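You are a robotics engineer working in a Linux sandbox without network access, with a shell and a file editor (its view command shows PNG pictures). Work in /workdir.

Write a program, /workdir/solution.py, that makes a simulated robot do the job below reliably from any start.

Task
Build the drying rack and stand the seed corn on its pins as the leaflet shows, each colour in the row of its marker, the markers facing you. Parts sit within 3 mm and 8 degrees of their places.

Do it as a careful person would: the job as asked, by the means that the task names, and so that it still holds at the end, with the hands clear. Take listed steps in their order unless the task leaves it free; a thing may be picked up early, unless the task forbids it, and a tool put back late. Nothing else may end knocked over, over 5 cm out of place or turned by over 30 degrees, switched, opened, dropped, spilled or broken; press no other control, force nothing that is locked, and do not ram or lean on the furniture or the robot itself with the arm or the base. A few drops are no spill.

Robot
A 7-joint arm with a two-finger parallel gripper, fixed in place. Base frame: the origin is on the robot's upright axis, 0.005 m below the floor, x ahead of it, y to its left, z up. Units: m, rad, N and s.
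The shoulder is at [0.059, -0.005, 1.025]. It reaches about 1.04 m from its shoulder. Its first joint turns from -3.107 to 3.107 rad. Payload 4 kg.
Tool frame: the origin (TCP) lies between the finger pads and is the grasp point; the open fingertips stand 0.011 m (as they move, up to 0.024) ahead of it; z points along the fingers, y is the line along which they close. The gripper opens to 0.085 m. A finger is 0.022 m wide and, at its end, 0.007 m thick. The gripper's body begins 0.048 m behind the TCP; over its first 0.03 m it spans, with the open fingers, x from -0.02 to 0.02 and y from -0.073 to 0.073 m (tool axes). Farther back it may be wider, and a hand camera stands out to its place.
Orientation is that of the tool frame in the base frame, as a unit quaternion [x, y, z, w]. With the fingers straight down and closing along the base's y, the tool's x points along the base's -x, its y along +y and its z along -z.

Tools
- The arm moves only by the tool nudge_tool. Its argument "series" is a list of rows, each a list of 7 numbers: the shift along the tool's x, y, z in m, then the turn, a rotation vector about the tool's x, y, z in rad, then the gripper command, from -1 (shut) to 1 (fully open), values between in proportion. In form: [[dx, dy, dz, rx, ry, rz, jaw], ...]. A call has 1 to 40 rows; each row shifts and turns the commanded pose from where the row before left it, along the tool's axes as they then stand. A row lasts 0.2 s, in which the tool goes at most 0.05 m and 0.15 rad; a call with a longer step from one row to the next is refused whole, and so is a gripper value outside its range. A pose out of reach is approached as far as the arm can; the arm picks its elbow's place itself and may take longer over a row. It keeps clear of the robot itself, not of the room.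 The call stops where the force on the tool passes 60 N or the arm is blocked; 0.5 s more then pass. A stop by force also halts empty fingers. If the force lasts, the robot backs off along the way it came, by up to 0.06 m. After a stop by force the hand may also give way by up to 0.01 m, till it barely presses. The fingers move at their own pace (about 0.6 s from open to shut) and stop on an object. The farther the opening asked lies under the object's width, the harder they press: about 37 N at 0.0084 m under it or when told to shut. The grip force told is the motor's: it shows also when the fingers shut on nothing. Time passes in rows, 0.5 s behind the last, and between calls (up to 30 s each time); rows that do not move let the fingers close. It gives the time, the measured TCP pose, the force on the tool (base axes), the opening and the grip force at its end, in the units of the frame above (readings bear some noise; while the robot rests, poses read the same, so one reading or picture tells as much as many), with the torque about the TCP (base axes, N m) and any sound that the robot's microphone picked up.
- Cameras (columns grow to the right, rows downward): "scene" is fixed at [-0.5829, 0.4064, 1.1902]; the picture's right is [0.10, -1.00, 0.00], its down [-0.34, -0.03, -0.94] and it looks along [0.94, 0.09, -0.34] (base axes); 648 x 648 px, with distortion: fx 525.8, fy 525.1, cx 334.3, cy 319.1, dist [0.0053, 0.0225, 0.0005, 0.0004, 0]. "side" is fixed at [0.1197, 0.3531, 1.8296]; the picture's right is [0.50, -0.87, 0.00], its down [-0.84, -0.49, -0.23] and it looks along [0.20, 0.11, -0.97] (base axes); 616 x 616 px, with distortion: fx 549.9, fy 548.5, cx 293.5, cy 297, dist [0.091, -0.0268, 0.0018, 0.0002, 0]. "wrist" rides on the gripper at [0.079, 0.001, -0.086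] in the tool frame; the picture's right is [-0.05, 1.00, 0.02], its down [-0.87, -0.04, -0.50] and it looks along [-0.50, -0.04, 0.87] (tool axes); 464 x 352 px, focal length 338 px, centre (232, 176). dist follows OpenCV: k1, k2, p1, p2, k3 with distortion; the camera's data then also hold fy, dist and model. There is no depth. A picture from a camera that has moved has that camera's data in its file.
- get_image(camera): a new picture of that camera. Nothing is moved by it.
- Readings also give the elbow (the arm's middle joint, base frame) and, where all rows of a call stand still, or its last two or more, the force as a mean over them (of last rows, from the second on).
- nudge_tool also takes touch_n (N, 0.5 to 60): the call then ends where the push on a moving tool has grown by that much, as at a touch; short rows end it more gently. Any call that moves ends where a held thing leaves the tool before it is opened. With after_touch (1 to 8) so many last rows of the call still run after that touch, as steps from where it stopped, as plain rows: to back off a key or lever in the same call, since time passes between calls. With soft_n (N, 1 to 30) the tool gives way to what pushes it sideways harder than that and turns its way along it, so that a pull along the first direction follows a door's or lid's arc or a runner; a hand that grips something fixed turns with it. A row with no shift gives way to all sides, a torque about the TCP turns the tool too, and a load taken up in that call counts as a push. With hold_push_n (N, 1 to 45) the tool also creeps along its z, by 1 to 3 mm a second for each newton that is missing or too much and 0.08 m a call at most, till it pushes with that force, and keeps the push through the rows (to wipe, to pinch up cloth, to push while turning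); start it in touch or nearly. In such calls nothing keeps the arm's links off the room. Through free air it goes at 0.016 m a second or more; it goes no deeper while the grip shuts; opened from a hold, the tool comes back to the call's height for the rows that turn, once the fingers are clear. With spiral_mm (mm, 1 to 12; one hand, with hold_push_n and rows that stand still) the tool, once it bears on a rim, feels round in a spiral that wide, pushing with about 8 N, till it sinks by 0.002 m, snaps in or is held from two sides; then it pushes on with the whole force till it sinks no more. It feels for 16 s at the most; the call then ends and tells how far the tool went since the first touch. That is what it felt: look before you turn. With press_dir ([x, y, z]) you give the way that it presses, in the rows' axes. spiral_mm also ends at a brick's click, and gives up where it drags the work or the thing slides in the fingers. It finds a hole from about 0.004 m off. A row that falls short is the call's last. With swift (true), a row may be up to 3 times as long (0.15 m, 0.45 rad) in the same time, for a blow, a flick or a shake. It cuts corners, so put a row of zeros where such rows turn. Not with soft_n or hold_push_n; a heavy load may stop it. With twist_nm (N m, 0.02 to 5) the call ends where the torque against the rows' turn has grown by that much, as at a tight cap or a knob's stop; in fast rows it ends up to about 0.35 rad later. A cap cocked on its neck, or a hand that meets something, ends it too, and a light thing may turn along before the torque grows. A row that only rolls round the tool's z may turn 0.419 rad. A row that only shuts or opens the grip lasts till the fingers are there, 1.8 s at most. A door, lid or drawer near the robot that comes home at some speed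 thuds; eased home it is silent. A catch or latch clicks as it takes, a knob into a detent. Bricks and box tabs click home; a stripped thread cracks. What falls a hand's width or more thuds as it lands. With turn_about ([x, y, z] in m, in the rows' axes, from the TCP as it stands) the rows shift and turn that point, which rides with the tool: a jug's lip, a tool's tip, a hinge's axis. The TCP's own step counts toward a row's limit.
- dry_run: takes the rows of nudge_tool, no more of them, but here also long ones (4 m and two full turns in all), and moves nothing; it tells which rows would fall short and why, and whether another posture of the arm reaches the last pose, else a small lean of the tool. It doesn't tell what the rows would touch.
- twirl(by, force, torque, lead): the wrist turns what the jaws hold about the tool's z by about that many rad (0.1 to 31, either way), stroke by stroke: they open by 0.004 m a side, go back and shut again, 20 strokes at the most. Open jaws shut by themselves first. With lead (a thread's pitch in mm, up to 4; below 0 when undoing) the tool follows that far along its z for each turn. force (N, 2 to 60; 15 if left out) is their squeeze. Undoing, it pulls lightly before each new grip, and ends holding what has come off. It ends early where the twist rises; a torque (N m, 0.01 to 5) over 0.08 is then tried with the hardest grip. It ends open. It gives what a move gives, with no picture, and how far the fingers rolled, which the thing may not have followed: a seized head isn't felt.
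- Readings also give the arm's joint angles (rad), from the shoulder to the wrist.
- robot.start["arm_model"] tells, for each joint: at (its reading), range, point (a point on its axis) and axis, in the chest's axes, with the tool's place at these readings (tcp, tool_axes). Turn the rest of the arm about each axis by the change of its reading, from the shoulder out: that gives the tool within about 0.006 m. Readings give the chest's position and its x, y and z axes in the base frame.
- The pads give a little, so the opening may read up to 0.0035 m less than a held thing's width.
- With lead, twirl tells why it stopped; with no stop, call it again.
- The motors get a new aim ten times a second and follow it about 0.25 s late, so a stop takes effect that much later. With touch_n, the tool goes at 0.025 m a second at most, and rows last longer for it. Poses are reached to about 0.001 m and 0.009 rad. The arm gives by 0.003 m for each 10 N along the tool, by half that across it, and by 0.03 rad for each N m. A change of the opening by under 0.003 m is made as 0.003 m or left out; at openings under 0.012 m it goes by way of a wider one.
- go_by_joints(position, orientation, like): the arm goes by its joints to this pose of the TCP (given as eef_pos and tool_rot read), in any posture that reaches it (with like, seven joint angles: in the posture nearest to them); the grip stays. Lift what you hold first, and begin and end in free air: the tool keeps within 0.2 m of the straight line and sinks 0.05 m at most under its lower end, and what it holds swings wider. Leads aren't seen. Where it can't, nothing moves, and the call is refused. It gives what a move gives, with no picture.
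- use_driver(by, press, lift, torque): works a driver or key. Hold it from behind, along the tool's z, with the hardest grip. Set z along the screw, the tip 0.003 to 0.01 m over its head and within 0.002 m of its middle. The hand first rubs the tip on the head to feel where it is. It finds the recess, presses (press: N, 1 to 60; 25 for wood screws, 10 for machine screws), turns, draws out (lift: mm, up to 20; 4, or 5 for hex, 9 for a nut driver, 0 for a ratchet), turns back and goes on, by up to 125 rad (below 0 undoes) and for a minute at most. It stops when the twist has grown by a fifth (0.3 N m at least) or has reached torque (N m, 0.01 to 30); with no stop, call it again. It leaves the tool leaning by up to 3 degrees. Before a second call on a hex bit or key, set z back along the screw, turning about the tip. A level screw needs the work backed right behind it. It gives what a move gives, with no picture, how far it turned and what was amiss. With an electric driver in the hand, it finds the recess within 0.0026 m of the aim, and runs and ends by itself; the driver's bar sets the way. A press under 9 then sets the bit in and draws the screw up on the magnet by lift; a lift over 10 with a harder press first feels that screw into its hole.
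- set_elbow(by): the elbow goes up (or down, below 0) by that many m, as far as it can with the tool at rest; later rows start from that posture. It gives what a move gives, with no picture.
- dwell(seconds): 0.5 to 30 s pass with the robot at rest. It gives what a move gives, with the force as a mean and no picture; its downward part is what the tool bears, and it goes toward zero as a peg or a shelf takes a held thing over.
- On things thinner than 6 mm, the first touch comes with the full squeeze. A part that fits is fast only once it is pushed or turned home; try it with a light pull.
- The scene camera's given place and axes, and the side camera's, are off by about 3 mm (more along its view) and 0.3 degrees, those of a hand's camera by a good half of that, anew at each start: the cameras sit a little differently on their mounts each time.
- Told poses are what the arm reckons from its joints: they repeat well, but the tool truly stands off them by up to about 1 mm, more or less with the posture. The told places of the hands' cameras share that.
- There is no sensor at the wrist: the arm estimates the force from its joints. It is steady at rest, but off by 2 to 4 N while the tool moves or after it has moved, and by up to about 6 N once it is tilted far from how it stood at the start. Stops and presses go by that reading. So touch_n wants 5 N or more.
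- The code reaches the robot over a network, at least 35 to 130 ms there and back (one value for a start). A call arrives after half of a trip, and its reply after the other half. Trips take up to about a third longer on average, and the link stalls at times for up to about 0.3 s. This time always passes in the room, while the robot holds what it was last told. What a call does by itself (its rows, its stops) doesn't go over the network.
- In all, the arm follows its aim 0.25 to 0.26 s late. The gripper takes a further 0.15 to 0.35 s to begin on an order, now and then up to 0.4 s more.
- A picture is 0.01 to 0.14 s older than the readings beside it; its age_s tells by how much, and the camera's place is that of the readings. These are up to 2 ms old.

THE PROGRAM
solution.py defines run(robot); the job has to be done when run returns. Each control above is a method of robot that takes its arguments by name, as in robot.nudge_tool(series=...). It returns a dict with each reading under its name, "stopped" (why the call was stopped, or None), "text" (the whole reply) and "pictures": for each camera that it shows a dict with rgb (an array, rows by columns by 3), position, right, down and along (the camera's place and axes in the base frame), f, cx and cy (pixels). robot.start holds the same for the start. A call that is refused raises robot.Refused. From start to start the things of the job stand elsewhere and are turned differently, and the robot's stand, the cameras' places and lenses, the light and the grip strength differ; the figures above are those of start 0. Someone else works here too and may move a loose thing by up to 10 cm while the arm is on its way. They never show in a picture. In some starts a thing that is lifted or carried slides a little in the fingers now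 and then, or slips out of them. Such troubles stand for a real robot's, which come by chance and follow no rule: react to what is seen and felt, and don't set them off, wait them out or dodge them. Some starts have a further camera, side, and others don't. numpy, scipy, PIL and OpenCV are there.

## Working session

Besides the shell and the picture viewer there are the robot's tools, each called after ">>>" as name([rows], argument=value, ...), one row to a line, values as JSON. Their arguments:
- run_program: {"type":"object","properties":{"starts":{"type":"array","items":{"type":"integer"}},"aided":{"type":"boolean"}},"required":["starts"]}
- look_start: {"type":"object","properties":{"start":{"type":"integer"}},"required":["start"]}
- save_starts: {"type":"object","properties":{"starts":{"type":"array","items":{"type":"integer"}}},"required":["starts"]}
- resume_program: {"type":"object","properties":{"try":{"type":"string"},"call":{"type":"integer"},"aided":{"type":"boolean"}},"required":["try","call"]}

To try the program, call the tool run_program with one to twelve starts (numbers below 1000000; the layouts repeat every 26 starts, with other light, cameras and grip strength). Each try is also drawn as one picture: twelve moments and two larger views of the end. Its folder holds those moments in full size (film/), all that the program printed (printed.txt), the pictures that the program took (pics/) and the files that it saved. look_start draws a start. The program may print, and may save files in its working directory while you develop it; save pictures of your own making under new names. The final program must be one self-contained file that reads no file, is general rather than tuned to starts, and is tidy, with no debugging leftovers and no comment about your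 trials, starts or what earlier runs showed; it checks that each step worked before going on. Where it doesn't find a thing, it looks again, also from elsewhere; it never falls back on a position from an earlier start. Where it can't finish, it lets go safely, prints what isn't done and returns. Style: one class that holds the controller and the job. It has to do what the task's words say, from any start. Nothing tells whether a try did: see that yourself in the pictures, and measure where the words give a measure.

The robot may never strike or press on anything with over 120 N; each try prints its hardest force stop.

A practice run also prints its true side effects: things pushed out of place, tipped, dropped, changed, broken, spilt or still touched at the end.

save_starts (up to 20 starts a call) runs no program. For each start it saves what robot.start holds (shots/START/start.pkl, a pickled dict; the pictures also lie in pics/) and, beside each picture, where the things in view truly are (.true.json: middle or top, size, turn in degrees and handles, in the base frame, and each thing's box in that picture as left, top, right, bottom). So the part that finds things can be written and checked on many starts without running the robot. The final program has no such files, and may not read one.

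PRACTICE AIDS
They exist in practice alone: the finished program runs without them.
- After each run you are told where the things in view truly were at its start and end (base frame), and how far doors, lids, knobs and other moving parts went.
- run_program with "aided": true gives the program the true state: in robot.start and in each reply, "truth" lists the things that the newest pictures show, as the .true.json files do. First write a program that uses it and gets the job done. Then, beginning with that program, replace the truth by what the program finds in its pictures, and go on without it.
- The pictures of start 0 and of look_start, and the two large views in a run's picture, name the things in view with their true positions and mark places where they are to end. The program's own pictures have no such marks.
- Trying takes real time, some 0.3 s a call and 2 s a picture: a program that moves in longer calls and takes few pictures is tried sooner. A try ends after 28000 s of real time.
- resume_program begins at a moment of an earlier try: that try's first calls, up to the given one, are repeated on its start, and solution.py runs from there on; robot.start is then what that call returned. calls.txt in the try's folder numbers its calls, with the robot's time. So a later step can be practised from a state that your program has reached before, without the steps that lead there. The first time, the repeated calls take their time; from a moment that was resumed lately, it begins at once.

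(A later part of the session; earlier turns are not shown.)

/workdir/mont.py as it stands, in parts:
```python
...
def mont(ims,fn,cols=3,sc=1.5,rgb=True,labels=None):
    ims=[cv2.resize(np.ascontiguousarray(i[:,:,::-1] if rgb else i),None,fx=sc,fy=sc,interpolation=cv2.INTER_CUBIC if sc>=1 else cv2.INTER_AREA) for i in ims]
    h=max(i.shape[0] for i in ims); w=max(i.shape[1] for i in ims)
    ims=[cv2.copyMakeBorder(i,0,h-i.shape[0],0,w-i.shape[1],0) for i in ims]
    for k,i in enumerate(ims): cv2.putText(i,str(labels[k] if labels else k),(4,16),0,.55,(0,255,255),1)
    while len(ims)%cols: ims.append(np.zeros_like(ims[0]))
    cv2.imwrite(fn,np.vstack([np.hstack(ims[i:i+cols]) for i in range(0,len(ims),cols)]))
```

>>> run_program(starts=[26,27,28,29,30,31,32,33,34,35,36,38], aided=true)

```text
start 26: the program ran to its end; ended at 74 s after 73 calls; force stops 0; side effects: none; picture: runs/005_start26/film.png
truly, at the start (base frame, m): drying rack base middle [0.312, 0.536, 0.753], turned -129.0 degrees; stepped side middle [0.038, 0.8, 0.795], turned 139.0 degrees; stepped side middle [0.07, 0.773, 0.795], turned 139.0 degrees; pin rail middle [0.104, 0.754, 0.772], turned -136.0 degrees; blue name marker middle [0.438, 0.328, 0.777], turned -72.0 degrees; blue corn ear middle [0.627, 0.378, 0.798], turned -32.0 degrees; blue corn ear middle [0.526, 0.16, 0.79], turned 2.0 degrees; blue corn ear middle [0.445, 0.377, 0.798], turned 4.0 degrees; pin rail middle [0.134, 0.718, 0.772], turned -131.0 degrees; yellow name marker middle [0.507, 0.311, 0.777], turned 17.0 degrees; yellow corn ear middle [0.484, 0.492, 0.76], turned 64.0 degrees; yellow corn ear middle [0.691, 0.262, 0.76], turned 169.0 degrees; yellow corn ear middle [0.49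, 0.255, 0.798], turned -11.0 degrees; pin rail middle [0.174, 0.698, 0.772], turned -127.0 degrees; red name marker middle [0.597, 0.306, 0.777], turned 175.0 degrees; red corn ear middle [0.452, 0.204, 0.79], turned -19.0 degrees
truly, at the end (base frame, m): drying rack base middle [0.312, 0.536, 0.753], turned -129.0 degrees; stepped side middle [0.038, 0.8, 0.795], turned 139.0 degrees; stepped side middle [0.07, 0.773, 0.795], turned 139.0 degrees; pin rail middle [0.104, 0.754, 0.772], turned -136.0 degrees; blue name marker middle [0.438, 0.328, 0.777], turned -72.0 degrees; blue corn ear middle [0.627, 0.378, 0.798], turned -32.0 degrees; blue corn ear middle [0.526, 0.16, 0.79], turned 2.0 degrees; blue corn ear middle [0.445, 0.377, 0.798], turned 4.0 degrees; pin rail middle [0.134, 0.718, 0.772], turned -131.0 degrees; yellow name marker middle [0.507, 0.311, 0.777], turned 17.0 degrees; yellow corn ear middle [0.484, 0.492, 0.76], turned 64.0 degrees; yellow corn ear middle [0.691, 0.262, 0.76], turned 169.0 degrees; yellow corn ear middle [0.49, 0.255, 0.798], turned -11.0 degrees; pin rail middle [0.174, 0.698, 0.772], turned -127.0 degrees; red name marker middle [0.597, 0.306, 0.777], turned 175.0 degrees; red corn ear middle [0.452, 0.204, 0.79], turned -19.0 degrees

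start 27: the program ran to its end; ended at 78 s after 73 calls; force stops 0; side effects: none; picture: runs/005_start27/film.png
truly, at the start (base frame, m): drying rack base middle [0.445, 0.316, 0.757], turned -54.0 degrees; stepped side middle [0.172, 0.605, 0.799], turned 129.0 degrees; stepped side middle [0.199, 0.572, 0.799], turned 129.0 degrees; pin rail middle [0.232, 0.534, 0.775], turned -142.0 degrees; blue name marker middle [0.498, 0.095, 0.781], turned 13.0 degrees; blue corn ear middle [0.815, 0.187, 0.794], turned -165.0 degrees; blue corn ear middle [0.604, 0.013, 0.802], turned -115.0 degrees; blue corn ear middle [0.566, 0.126, 0.802], turned 115.0 degrees; pin rail middle [0.258, 0.495, 0.775], turned 41.0 degrees; yellow name marker middle [0.529, 0.038, 0.781], turned 130.0 degrees; yellow corn ear middle [0.612, 0.361, 0.794], turned -30.0 degrees; yellow corn ear middle [0.693, 0.122, 0.802], turned 6.0 degrees; yellow corn ear middle [0.63, 0.075, 0.802], turned 141.0 degrees; pin rail middle [0.281, 0.463, 0.775], turned -140.0 degrees; red name marker middle [0.8, 0.083, 0.773], turned -66.0 degrees; red corn ear middle [0.583, -0.086, 0.794], turned -171.0 degrees
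truly, at the end (base frame, m): drying rack base middle [0.445, 0.316, 0.757], turned -54.0 degrees; stepped side middle [0.172, 0.605, 0.799], turned 129.0 degrees; stepped side middle [0.199, 0.572, 0.799], turned 129.0 degrees; pin rail middle [0.232, 0.534, 0.775], turned -142.0 degrees; blue name marker middle [0.498, 0.095, 0.781], turned 13.0 degrees; blue corn ear middle [0.815, 0.187, 0.794], turned -165.0 degrees; blue corn ear middle [0.604, 0.013, 0.802], turned -115.0 degrees; blue corn ear middle [0.566, 0.126, 0.802], turned 115.0 degrees; pin rail middle [0.258, 0.495, 0.775], turned 41.0 degrees; yellow name marker middle [0.529, 0.038, 0.781], turned 130.0 degrees; yellow corn ear middle [0.612, 0.361, 0.794], turned -30.0 degrees; yellow corn ear middle [0.693, 0.122, 0.802], turned 6.0 degrees; yellow corn ear middle [0.63, 0.075, 0.802], turned 141.0 degrees; pin rail middle [0.281, 0.463, 0.775], turned -140.0 degrees; red name marker middle [0.8, 0.083, 0.773], turned -66.0 degrees; red corn ear middle [0.583, -0.086, 0.794], turned -171.0 degrees

start 28: the program ran to its end; ended at 78 s after 73 calls; force stops 0; side effects: none; picture: runs/005_start28/film.png
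truly, at the start (base frame, m): drying rack base middle [0.36, 0.476, 0.758], turned 83.0 degrees; stepped side middle [0.008, 0.715, 0.798], turned 145.0 degrees; stepped side middle [0.043, 0.695, 0.798], turned 145.0 degrees; pin rail middle [0.077, 0.678, 0.776], turned -127.0 degrees; red name marker middle [0.592, 0.22, 0.781], turned 71.0 degrees; red corn ear middle [0.675, 0.349, 0.801], turned 111.0 degrees; red corn ear middle [0.547, 0.399, 0.801], turned 35.0 degrees; red corn ear middle [0.745, 0.429, 0.794], turned -145.0 degrees; pin rail middle [0.115, 0.649, 0.776], turned -125.0 degrees; yellow name marker middle [0.56, 0.165, 0.773], turned -60.0 degrees; yellow corn ear middle [0.62, 0.51, 0.794], turned 58.0 degrees; yellow corn ear middle [0.594, 0.312, 0.801], turned -88.0 degrees; yellow corn ear middle [0.662, 0.258, 0.794], turned 17.0 degrees; pin rail middle [0.144, 0.625, 0.776], turned -125.0 degrees; blue name marker middle [0.453, 0.246, 0.773], turned 12.0 degrees; blue corn ear middle [0.683, 0.526, 0.764], turned -43.0 degrees
truly, at the end (base frame, m): drying rack base middle [0.36, 0.476, 0.758], turned 83.0 degrees; stepped side middle [0.008, 0.715, 0.798], turned 145.0 degrees; stepped side middle [0.043, 0.695, 0.798], turned 145.0 degrees; pin rail middle [0.077, 0.678, 0.776], turned -127.0 degrees; red name marker middle [0.592, 0.22, 0.781], turned 71.0 degrees; red corn ear middle [0.675, 0.349, 0.801], turned 111.0 degrees; red corn ear middle [0.547, 0.399, 0.801], turned 35.0 degrees; red corn ear middle [0.745, 0.429, 0.794], turned -145.0 degrees; pin rail middle [0.115, 0.649, 0.776], turned -125.0 degrees; yellow name marker middle [0.56, 0.165, 0.773], turned -60.0 degrees; yellow corn ear middle [0.62,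 0.51, 0.794], turned 58.0 degrees; yellow corn ear middle [0.594, 0.312, 0.801], turned -88.0 degrees; yellow corn ear middle [0.662, 0.258, 0.794], turned 17.0 degrees; pin rail middle [0.144, 0.625, 0.776], turned -125.0 degrees; blue name marker middle [0.453, 0.246, 0.773], turned 12.0 degrees; blue corn ear middle [0.683, 0.526, 0.764], turned -43.0 degrees

start 29: the program ran to its end; ended at 76 s after 73 calls; force stops 0; side effects: none; picture: runs/005_start29/film.png
truly, at the start (base frame, m): drying rack base middle [0.418, 0.443, 0.749], turned -53.0 degrees; stepped side middle [0.161, 0.733, 0.791], turned 125.0 degrees; stepped side middle [0.185, 0.699, 0.791], turned 125.0 degrees; pin rail middle [0.216, 0.658, 0.767], turned -142.0 degrees; blue name marker middle [0.423, 0.194, 0.773], turned -41.0 degrees; blue corn ear middle [0.692, 0.312, 0.786], turned -149.0 degrees; blue corn ear middle [0.623, 0.158, 0.794], turned -98.0 degrees; blue corn ear middle [0.464, 0.242, 0.794], turned -147.0 degrees; pin rail middle [0.238, 0.629, 0.767], turned 37.0 degrees; yellow name marker middle [0.429, 0.113, 0.765], turned 109.0 degrees; yellow corn ear middle [0.631, 0.402, 0.786], turned 138.0 degrees; yellow corn ear middle [0.684, 0.118, 0.786], turned 144.0 degrees; yellow corn ear middle [0.701, 0.193, 0.794], turned 119.0 degrees; pin rail middle [0.258, 0.594, 0.767], turned -145.0 degrees; red name marker middle [0.569, 0.037, 0.765], turned -40.0 degrees; red corn ear middle [0.511, 0.149, 0.794], turned -171.0 degrees
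truly, at the end (base frame, m): drying rack base middle [0.418, 0.443, 0.749], turned -53.0 degrees; stepped side middle [0.161, 0.733, 0.791], turned 125.0 degrees; stepped side middle [0.185, 0.699, 0.791], turned 125.0 degrees; pin rail middle [0.216, 0.658, 0.767], turned -142.0 degrees; blue name marker middle [0.423, 0.194, 0.773], turned -41.0 degrees; blue corn ear middle [0.692, 0.312, 0.786], turned -149.0 degrees; blue corn ear middle [0.623, 0.158, 0.794], turned -98.0 degrees; blue corn ear middle [0.464, 0.242, 0.794], turned -147.0 degrees; pin rail middle [0.238, 0.629, 0.767], turned 37.0 degrees; yellow name marker middle [0.429, 0.113, 0.765], turned 109.0 degrees; yellow corn ear middle [0.631, 0.402, 0.786], turned 138.0 degrees; yellow corn ear middle [0.684, 0.118, 0.786], turned 144.0 degrees; yellow corn ear middle [0.701, 0.193, 0.794], turned 119.0 degrees; pin rail middle [0.258, 0.594, 0.767], turned -145.0 degrees; red name marker middle [0.569, 0.037, 0.765], turned -40.0 degrees; red corn ear middle [0.511, 0.149, 0.794], turned -171.0 degrees

start 30: the program ran to its end; ended at 84 s after 73 calls; force stops 0; side effects: none; picture: runs/005_start30/film.png
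truly, at the start (base frame, m): drying rack base middle [0.383, 0.358, 0.752], turned -141.0 degrees; stepped side middle [0.14, 0.671, 0.793], turned 121.0 degrees; stepped side middle [0.161, 0.635, 0.793], turned 121.0 degrees; pin rail middle [0.178, 0.587, 0.77], turned -152.0 degrees; red name marker middle [0.697, 0.096, 0.768], turned -88.0 degrees; red corn ear middle [0.644, 0.091, 0.796], turned -178.0 degrees; red corn ear middle [0.552, 0.199, 0.796], turned -72.0 degrees; red corn ear middle [0.408, 0.061, 0.789], turned -124.0 degrees; pin rail middle [0.199, 0.562, 0.77], turned -153.0 degrees; yellow name marker middle [0.618, 0.032, 0.768], turned 112.0 degrees; yellow corn ear middle [0.561, 0.298, 0.789], turned -68.0 degrees; yellow corn ear middle [0.533, 0.089, 0.796], turned 100.0 degrees; yellow corn ear middle [0.764, 0.167, 0.789], turned 128.0 degrees; pin rail middle [0.23, 0.533, 0.77], turned -156.0 degrees; blue name marker middle [0.427, 0.11, 0.775], turned 129.0 degrees; blue corn ear middle [0.666, 0.2, 0.796], turned 46.0 degrees
truly, at the end (base frame, m): drying rack base middle [0.383, 0.358, 0.752], turned -141.0 degrees; stepped side middle [0.14, 0.671, 0.793], turned 121.0 degrees; stepped side middle [0.161, 0.635, 0.793], turned 121.0 degrees; pin rail middle [0.178, 0.587, 0.77], turned -152.0 degrees; red name marker middle [0.697, 0.096, 0.768], turned -88.0 degrees; red corn ear middle [0.644, 0.091, 0.796], turned -178.0 degrees; red corn ear middle [0.552, 0.199, 0.796], turned -72.0 degrees; red corn ear middle [0.408, 0.061, 0.789], turned -124.0 degrees; pin rail middle [0.199, 0.562, 0.77], turned -153.0 degrees; yellow name marker middle [0.618, 0.032, 0.768], turned 112.0 degrees; yellow corn ear middle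 [0.561, 0.298, 0.789], turned -68.0 degrees; yellow corn ear middle [0.533, 0.089, 0.796], turned 100.0 degrees; yellow corn ear middle [0.764, 0.167, 0.789], turned 128.0 degrees; pin rail middle [0.23, 0.533, 0.77], turned -156.0 degrees; blue name marker middle [0.427, 0.11, 0.775], turned 129.0 degrees; blue corn ear middle [0.666, 0.2, 0.796], turned 46.0 degrees

start 31: the program ran to its end; ended at 77 s after 73 calls; force stops 0; side effects: none; picture: runs/005_start31/film.png
truly, at the start (base frame, m): drying rack base middle [0.262, 0.541, 0.741], turned 63.0 degrees; stepped side middle [-0.052, 0.755, 0.781], turned 136.0 degrees; stepped side middle [-0.024, 0.727, 0.781], turned 136.0 degrees; pin rail middle [-0.001, 0.707, 0.759], turned -135.0 degrees; red name marker middle [0.408, 0.261, 0.756], turned -54.0 degrees; red corn ear middle [0.635, 0.357, 0.777], turned 65.0 degrees; red corn ear middle [0.501, 0.456, 0.784], turned -98.0 degrees; red corn ear middle [0.564, 0.384, 0.784], turned -101.0 degrees; pin rail middle [0.033, 0.675, 0.759], turned -137.0 degrees; yellow name marker middle [0.559, 0.248, 0.756], turned -5.0 degrees; yellow corn ear middle [0.516, 0.575, 0.777], turned -93.0 degrees; yellow corn ear middle [0.474, 0.354, 0.784], turned 138.0 degrees; yellow corn ear middle [0.501, 0.21, 0.777], turned 78.0 degrees; pin rail middle [0.07, 0.655, 0.759], turned -140.0 degrees; blue name marker middle [0.398, 0.33, 0.764], turned 10.0 degrees; blue corn ear middle [0.593, 0.461, 0.784], turned -170.0 degrees
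truly, at the end (base frame, m): drying rack base middle [0.262, 0.541, 0.741], turned 63.0 degrees; stepped side middle [-0.052, 0.755, 0.781], turned 136.0 degrees; stepped side middle [-0.024, 0.727, 0.781], turned 136.0 degrees; pin rail middle [-0.001, 0.707, 0.759], turned -135.0 degrees; red name marker middle [0.408, 0.261, 0.756], turned -54.0 degrees; red corn ear middle [0.635, 0.357, 0.777], turned 65.0 degrees; red corn ear middle [0.501, 0.456, 0.784], turned -98.0 degrees; red corn ear middle [0.564, 0.384, 0.784], turned -101.0 degrees; pin rail middle [0.033, 0.675, 0.759], turned -137.0 degrees; yellow name marker middle [0.559, 0.248, 0.756], turned -5.0 degrees; yellow corn ear middle [0.516, 0.575, 0.777], turned -93.0 degrees; yellow corn ear middle [0.474, 0.354, 0.784], turned 138.0 degrees; yellow corn ear middle [0.501, 0.21, 0.777], turned 78.0 degrees; pin rail middle [0.07, 0.655, 0.759], turned -140.0 degrees; blue name marker middle [0.398, 0.33, 0.764], turned 10.0 degrees; blue corn ear middle [0.593, 0.461, 0.784], turned -170.0 degrees

start 32: the program ran to its end; ended at 73 s after 73 calls; force stops 0; side effects: none; picture: runs/005_start32/film.png
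truly, at the start (base frame, m): drying rack base middle [0.408, 0.399, 0.752], turned 45.0 degrees; stepped side middle [0.217, 0.652, 0.792], turned 131.0 degrees; stepped side middle [0.243, 0.622, 0.792], turned 131.0 degrees; pin rail middle [0.275, 0.6, 0.769], turned -137.0 degrees; red name marker middle [0.688, 0.031, 0.774], turned 83.0 degrees; red corn ear middle [0.831, 0.142, 0.787], turned -122.0 degrees; red corn ear middle [0.635, 0.24, 0.795], turned 80.0 degrees; red corn ear middle [0.523, 0.076, 0.787], turned 94.0 degrees; pin rail middle [0.296, 0.56, 0.769], turned -139.0 degrees; yellow name marker middle [0.711, 0.116, 0.774], turned -74.0 degrees; yellow corn ear middle [0.63, 0.389, 0.787], turned -16.0 degrees; yellow corn ear middle [0.7, 0.192, 0.795], turned -49.0 degrees; yellow corn ear middle [0.85, 0.227, 0.787], turned -70.0 degrees; pin rail middle [0.325, 0.536, 0.769], turned -141.0 degrees; blue name marker middle [0.551, 0.137, 0.774], turned 171.0 degrees; blue corn ear middle [0.772, 0.266, 0.787], turned 119.0 degrees
truly, at the end (base frame, m): drying rack base middle [0.408, 0.399, 0.752], turned 45.0 degrees; stepped side middle [0.217, 0.652, 0.792], turned 131.0 degrees; stepped side middle [0.243, 0.622, 0.792], turned 131.0 degrees; pin rail middle [0.275, 0.6, 0.769], turned -137.0 degrees; red name marker middle [0.688, 0.031, 0.774], turned 83.0 degrees; red corn ear middle [0.831, 0.142, 0.787], turned -122.0 degrees; red corn ear middle [0.635, 0.24, 0.795], turned 80.0 degrees; red corn ear middle [0.523, 0.076, 0.787], turned 94.0 degrees; pin rail middle [0.296, 0.56, 0.769], turned -139.0 degrees; yellow name marker middle [0.711, 0.116, 0.774], turned -74.0 degrees; yellow corn ear middle [0.63, 0.389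, 0.787], turned -16.0 degrees; yellow corn ear middle [0.7, 0.192, 0.795], turned -49.0 degrees; yellow corn ear middle [0.85, 0.227, 0.787], turned -70.0 degrees; pin rail middle [0.325, 0.536, 0.769], turned -141.0 degrees; blue name marker middle [0.551, 0.137, 0.774], turned 171.0 degrees; blue corn ear middle [0.772, 0.266, 0.787], turned 119.0 degrees

start 33: the program ran to its end; ended at 79 s after 73 calls; force stops 0; side effects: none; picture: runs/005_start33/film.png
truly, at the start (base frame, m): drying rack base middle [0.469, 0.342, 0.749], turned 29.0 degrees; stepped side middle [0.327, 0.652, 0.792], turned 107.0 degrees; stepped side middle [0.34, 0.611, 0.792], turned 107.0 degrees; pin rail middle [0.353, 0.569, 0.768], turned -163.0 degrees; blue name marker middle [0.528, 0.052, 0.774], turned -122.0 degrees; blue corn ear middle [0.737, 0.062, 0.795], turned -86.0 degrees; blue corn ear middle [0.815, 0.04, 0.795], turned 80.0 degrees; blue corn ear middle [0.585, 0.105, 0.795], turned 150.0 degrees; pin rail middle [0.371, 0.536, 0.768], turned -162.0 degrees; yellow name marker middle [0.646, 0.062, 0.774], turned 103.0 degrees; yellow corn ear middle [0.667, 0.229, 0.788], turned -6.0 degrees; yellow corn ear middle [0.7, -0.065, 0.788], turned 30.0 degrees; yellow corn ear middle [0.618, -0.003, 0.795], turned -17.0 degrees; pin rail middle [0.386, 0.491, 0.768], turned -160.0 degrees; red name marker middle [0.664, -0.121, 0.749], turned -148.0 degrees; red corn ear middle [0.506, 0.009, 0.788], turned 150.0 degrees
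truly, at the end (base frame, m): drying rack base middle [0.469, 0.342, 0.749], turned 29.0 degrees; stepped side middle [0.327, 0.652, 0.792], turned 107.0 degrees; stepped side middle [0.34, 0.611, 0.792], turned 107.0 degrees; pin rail middle [0.353, 0.569, 0.768], turned -163.0 degrees; blue name marker middle [0.528, 0.052, 0.774], turned -122.0 degrees; blue corn ear middle [0.737, 0.062, 0.795], turned -86.0 degrees; blue corn ear middle [0.815, 0.04, 0.795], turned 80.0 degrees; blue corn ear middle [0.585, 0.105, 0.795], turned 150.0 degrees; pin rail middle [0.371, 0.536, 0.768], turned -162.0 degrees; yellow name marker middle [0.646, 0.062, 0.774], turned 103.0 degrees; yellow corn ear middle [0.667, 0.229, 0.788], turned -6.0 degrees; yellow corn ear middle [0.7, -0.065, 0.788], turned 30.0 degrees; yellow corn ear middle [0.618, -0.003, 0.795], turned -17.0 degrees; pin rail middle [0.386, 0.491, 0.768], turned -160.0 degrees; red name marker middle [0.664, -0.121, 0.749], turned -148.0 degrees; red corn ear middle [0.506, 0.009, 0.788], turned 150.0 degrees

start 34: the program ran to its end; ended at 71 s after 73 calls; force stops 0; side effects: none; picture: runs/005_start34/film.png
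truly, at the start (base frame, m): drying rack base middle [0.328, 0.465, 0.742], turned -41.0 degrees; stepped side middle [0.052, 0.724, 0.785], turned 139.0 degrees; stepped side middle [0.084, 0.696, 0.785], turned 139.0 degrees; pin rail middle [0.126, 0.665, 0.761], turned 51.0 degrees; red name marker middle [0.426, 0.102, 0.758], turned 117.0 degrees; red corn ear middle [0.649, 0.094, 0.748], turned 30.0 degrees; red corn ear middle [0.465, 0.318, 0.78], turned -56.0 degrees; red corn ear middle [0.661, 0.231, 0.788], turned 88.0 degrees; pin rail middle [0.15, 0.638, 0.761], turned 49.0 degrees; yellow name marker middle [0.483, 0.106, 0.766], turned 39.0 degrees; yellow corn ear middle [0.578, 0.389, 0.78], turned -120.0 degrees; yellow corn ear middle [0.587, 0.18, 0.788], turned -94.0 degrees; yellow corn ear middle [0.55, 0.011, 0.748], turned -122.0 degrees; pin rail middle [0.176, 0.607, 0.761], turned -128.0 degrees; blue name marker middle [0.415, 0.186, 0.766], turned -10.0 degrees; blue corn ear middle [0.627, 0.358, 0.78], turned -134.0 degrees
truly, at the end (base frame, m): drying rack base middle [0.328, 0.465, 0.742], turned -41.0 degrees; stepped side middle [0.052, 0.724, 0.785], turned 139.0 degrees; stepped side middle [0.084, 0.696, 0.785], turned 139.0 degrees; pin rail middle [0.126, 0.665, 0.761], turned 51.0 degrees; red name marker middle [0.426, 0.102, 0.758], turned 117.0 degrees; red corn ear middle [0.649, 0.094, 0.748], turned 30.0 degrees; red corn ear middle [0.465, 0.318, 0.78], turned -56.0 degrees; red corn ear middle [0.661, 0.231, 0.788], turned 88.0 degrees; pin rail middle [0.15, 0.638, 0.761], turned 49.0 degrees; yellow name marker middle [0.483, 0.106, 0.766], turned 39.0 degrees; yellow corn ear middle [0.578, 0.389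, 0.78], turned -120.0 degrees; yellow corn ear middle [0.587, 0.18, 0.788], turned -94.0 degrees; yellow corn ear middle [0.55, 0.011, 0.748], turned -122.0 degrees; pin rail middle [0.176, 0.607, 0.761], turned -128.0 degrees; blue name marker middle [0.415, 0.186, 0.766], turned -10.0 degrees; blue corn ear middle [0.627, 0.358, 0.78], turned -134.0 degrees

start 35: the program ran to its end; ended at 73 s after 73 calls; force stops 0; side effects: none; picture: runs/005_start35/film.png
truly, at the start (base frame, m): drying rack base middle [0.304, 0.453, 0.749], turned 59.0 degrees; stepped side middle [-0.043, 0.686, 0.792], turned 138.0 degrees; stepped side middle [-0.012, 0.658, 0.792], turned 138.0 degrees; pin rail middle [0.022, 0.641, 0.768], turned -138.0 degrees; red name marker middle [0.645, 0.157, 0.749], turned 57.0 degrees; red corn ear middle [0.653, 0.306, 0.795], turned 122.0 degrees; red corn ear middle [0.506, 0.356, 0.795], turned 37.0 degrees; red corn ear middle [0.42, 0.18, 0.787], turned -146.0 degrees; pin rail middle [0.053, 0.6, 0.768], turned -132.0 degrees; yellow name marker middle [0.474, 0.155, 0.765], turned -151.0 degrees; yellow corn ear middle [0.558, 0.484, 0.787], turned -155.0 degrees; yellow corn ear middle [0.53, 0.211, 0.795], turned 32.0 degrees; yellow corn ear middle [0.549, 0.12, 0.787], turned 75.0 degrees; pin rail middle [0.09, 0.576, 0.768], turned -128.0 degrees; blue name marker middle [0.431, 0.24, 0.773], turned 67.0 degrees; blue corn ear middle [0.572, 0.363, 0.795], turned -82.0 degrees
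truly, at the end (base frame, m): drying rack base middle [0.304, 0.453, 0.749], turned 59.0 degrees; stepped side middle [-0.043, 0.686, 0.792], turned 138.0 degrees; stepped side middle [-0.012, 0.658, 0.792], turned 138.0 degrees; pin rail middle [0.022, 0.641, 0.768], turned -138.0 degrees; red name marker middle [0.645, 0.157, 0.749], turned 57.0 degrees; red corn ear middle [0.653, 0.306, 0.795], turned 122.0 degrees; red corn ear middle [0.506, 0.356, 0.795], turned 37.0 degrees; red corn ear middle [0.42, 0.18, 0.787], turned -146.0 degrees; pin rail middle [0.053, 0.6, 0.768], turned -132.0 degrees; yellow name marker middle [0.474, 0.155, 0.765], turned -151.0 degrees; yellow corn ear middle [0.558, 0.484, 0.787], turned -155.0 degrees; yellow corn ear middle [0.53, 0.211, 0.795], turned 32.0 degrees; yellow corn ear middle [0.549, 0.12, 0.787], turned 75.0 degrees; pin rail middle [0.09, 0.576, 0.768], turned -128.0 degrees; blue name marker middle [0.431, 0.24, 0.773], turned 67.0 degrees; blue corn ear middle [0.572, 0.363, 0.795], turned -82.0 degrees

start 36: the program ran to its end; ended at 81 s after 73 calls; force stops 0; side effects: none; picture: runs/005_start36/film.png
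truly, at the start (base frame, m): drying rack base middle [0.347, 0.513, 0.745], turned -30.0 degrees; stepped side middle [0.056, 0.759, 0.785], turned 135.0 degrees; stepped side middle [0.084, 0.73, 0.785], turned 135.0 degrees; pin rail middle [0.111, 0.688, 0.762], turned 32.0 degrees; red name marker middle [0.477, 0.102, 0.76], turned -170.0 degrees; red corn ear middle [0.727, 0.31, 0.781], turned 55.0 degrees; red corn ear middle [0.507, 0.364, 0.788], turned 31.0 degrees; red corn ear middle [0.503, 0.253, 0.788], turned 78.0 degrees; pin rail middle [0.037, 0.791, 0.755], turned 46.0 degrees; yellow name marker middle [0.446, 0.208, 0.768], turned 126.0 degrees; yellow corn ear middle [0.576, 0.457, 0.781], turned -16.0 degrees; yellow corn ear middle [0.411, 0.159, 0.781], turned 99.0 degrees; yellow corn ear middle [0.613, 0.241, 0.788], turned 31.0 degrees; pin rail middle [0.168, 0.638, 0.762], turned -134.0 degrees; blue name marker middle [0.366, 0.224, 0.76], turned 78.0 degrees; blue corn ear middle [0.677, 0.358, 0.781], turned 7.0 degrees
truly, at the end (base frame, m): drying rack base middle [0.347, 0.513, 0.745], turned -30.0 degrees; stepped side middle [0.056, 0.759, 0.785], turned 135.0 degrees; stepped side middle [0.084, 0.73, 0.785], turned 135.0 degrees; pin rail middle [0.111, 0.688, 0.762], turned 32.0 degrees; red name marker middle [0.477, 0.102, 0.76], turned -170.0 degrees; red corn ear middle [0.727, 0.31, 0.781], turned 55.0 degrees; red corn ear middle [0.507, 0.364, 0.788], turned 31.0 degrees; red corn ear middle [0.503, 0.253, 0.788], turned 78.0 degrees; pin rail middle [0.037, 0.791, 0.755], turned 46.0 degrees; yellow name marker middle [0.446, 0.208, 0.768], turned 126.0 degrees; yellow corn ear middle [0.576, 0.457, 0.781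], turned -16.0 degrees; yellow corn ear middle [0.411, 0.159, 0.781], turned 99.0 degrees; yellow corn ear middle [0.613, 0.241, 0.788], turned 31.0 degrees; pin rail middle [0.168, 0.638, 0.762], turned -134.0 degrees; blue name marker middle [0.366, 0.224, 0.76], turned 78.0 degrees; blue corn ear middle [0.677, 0.358, 0.781], turned 7.0 degrees

start 38: the program ran to its end; ended at 74 s after 73 calls; force stops 0; side effects: none; picture: runs/005_start38/film.png
truly, at the start (base frame, m): drying rack base middle [0.389, 0.358, 0.74], turned -158.0 degrees; stepped side middle [0.186, 0.737, 0.781], turned 124.0 degrees; stepped side middle [0.209, 0.703, 0.781], turned 124.0 degrees; pin rail middle [0.233, 0.678, 0.758], turned -143.0 degrees; red name marker middle [0.573, 0.137, 0.763], turned 18.0 degrees; red corn ear middle [0.653, 0.089, 0.784], turned 99.0 degrees; red corn ear middle [0.542, 0.206, 0.784], turned 159.0 degrees; red corn ear middle [0.489, 0.1, 0.784], turned 80.0 degrees; pin rail middle [0.26, 0.638, 0.758], turned -141.0 degrees; yellow name marker middle [0.446, 0.084, 0.763], turned 78.0 degrees; yellow corn ear middle [0.579, 0.245, 0.784], turned 87.0 degrees; yellow corn ear middle [0.614, 0.069, 0.784], turned 90.0 degrees; yellow corn ear middle [0.508, 0.057, 0.784], turned -54.0 degrees; pin rail middle [0.317, 0.574, 0.756], turned -166.0 degrees; blue name marker middle [0.36, 0.152, 0.756], turned 140.0 degrees; blue corn ear middle [0.748, 0.248, 0.777], turned 165.0 degrees
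truly, at the end (base frame, m): drying rack base middle [0.389, 0.358, 0.74], turned -158.0 degrees; stepped side middle [0.186, 0.737, 0.781], turned 124.0 degrees; stepped side middle [0.209, 0.703, 0.781], turned 124.0 degrees; pin rail middle [0.233, 0.678, 0.758], turned -143.0 degrees; red name marker middle [0.573, 0.137, 0.763], turned 18.0 degrees; red corn ear middle [0.653, 0.089, 0.784], turned 99.0 degrees; red corn ear middle [0.542, 0.206, 0.784], turned 159.0 degrees; red corn ear middle [0.489, 0.1, 0.784], turned 80.0 degrees; pin rail middle [0.26, 0.638, 0.758], turned -141.0 degrees; yellow name marker middle [0.446, 0.084, 0.763], turned 78.0 degrees; yellow corn ear middle [0.579, 0.245, 0.784], turned 87.0 degrees; yellow corn ear middle [0.614, 0.069, 0.784], turned 90.0 degrees; yellow corn ear middle [0.508, 0.057, 0.784], turned -54.0 degrees; pin rail middle [0.317, 0.574, 0.756], turned -166.0 degrees; blue name marker middle [0.36, 0.152, 0.756], turned 140.0 degrees; blue corn ear middle [0.748, 0.248, 0.777], turned 165.0 degrees
```

```bash
cd /workdir
cat > ds.py <<'E'
import pickle,glob,cv2,numpy as np
def load(run):
    S=pickle.load(open(run+'/shots.pkl','rb'))
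    fs=sorted(glob.glob(run+'/pics/*_wrist.png'))[1:]
    assert len(fs)==len(S)
    for s,f in zip(S,fs): s[1]['rgb']=cv2.imread(f)[:,:,::-1].copy()
    return S
RUNS=sorted(glob.glob('runs/005_*'))
E
grep -l short runs/005*/printed.txt; python3 -c "
from ds import *; from mont import *
ims=[]
for r in RUNS[1:7]:
    S=load(r)
    f=[s for s in S if s[0]=='f']
    g=lambda i:(255*(i/255.)**.6).astype('u1')
    ims.append(g(f[0][1]['rgb'][150:])); ims.append(g(f[3][1]['rgb'][150:]))
mont(ims[:8],'v/a.png',2,2)
"
```

```text
(no output)
```

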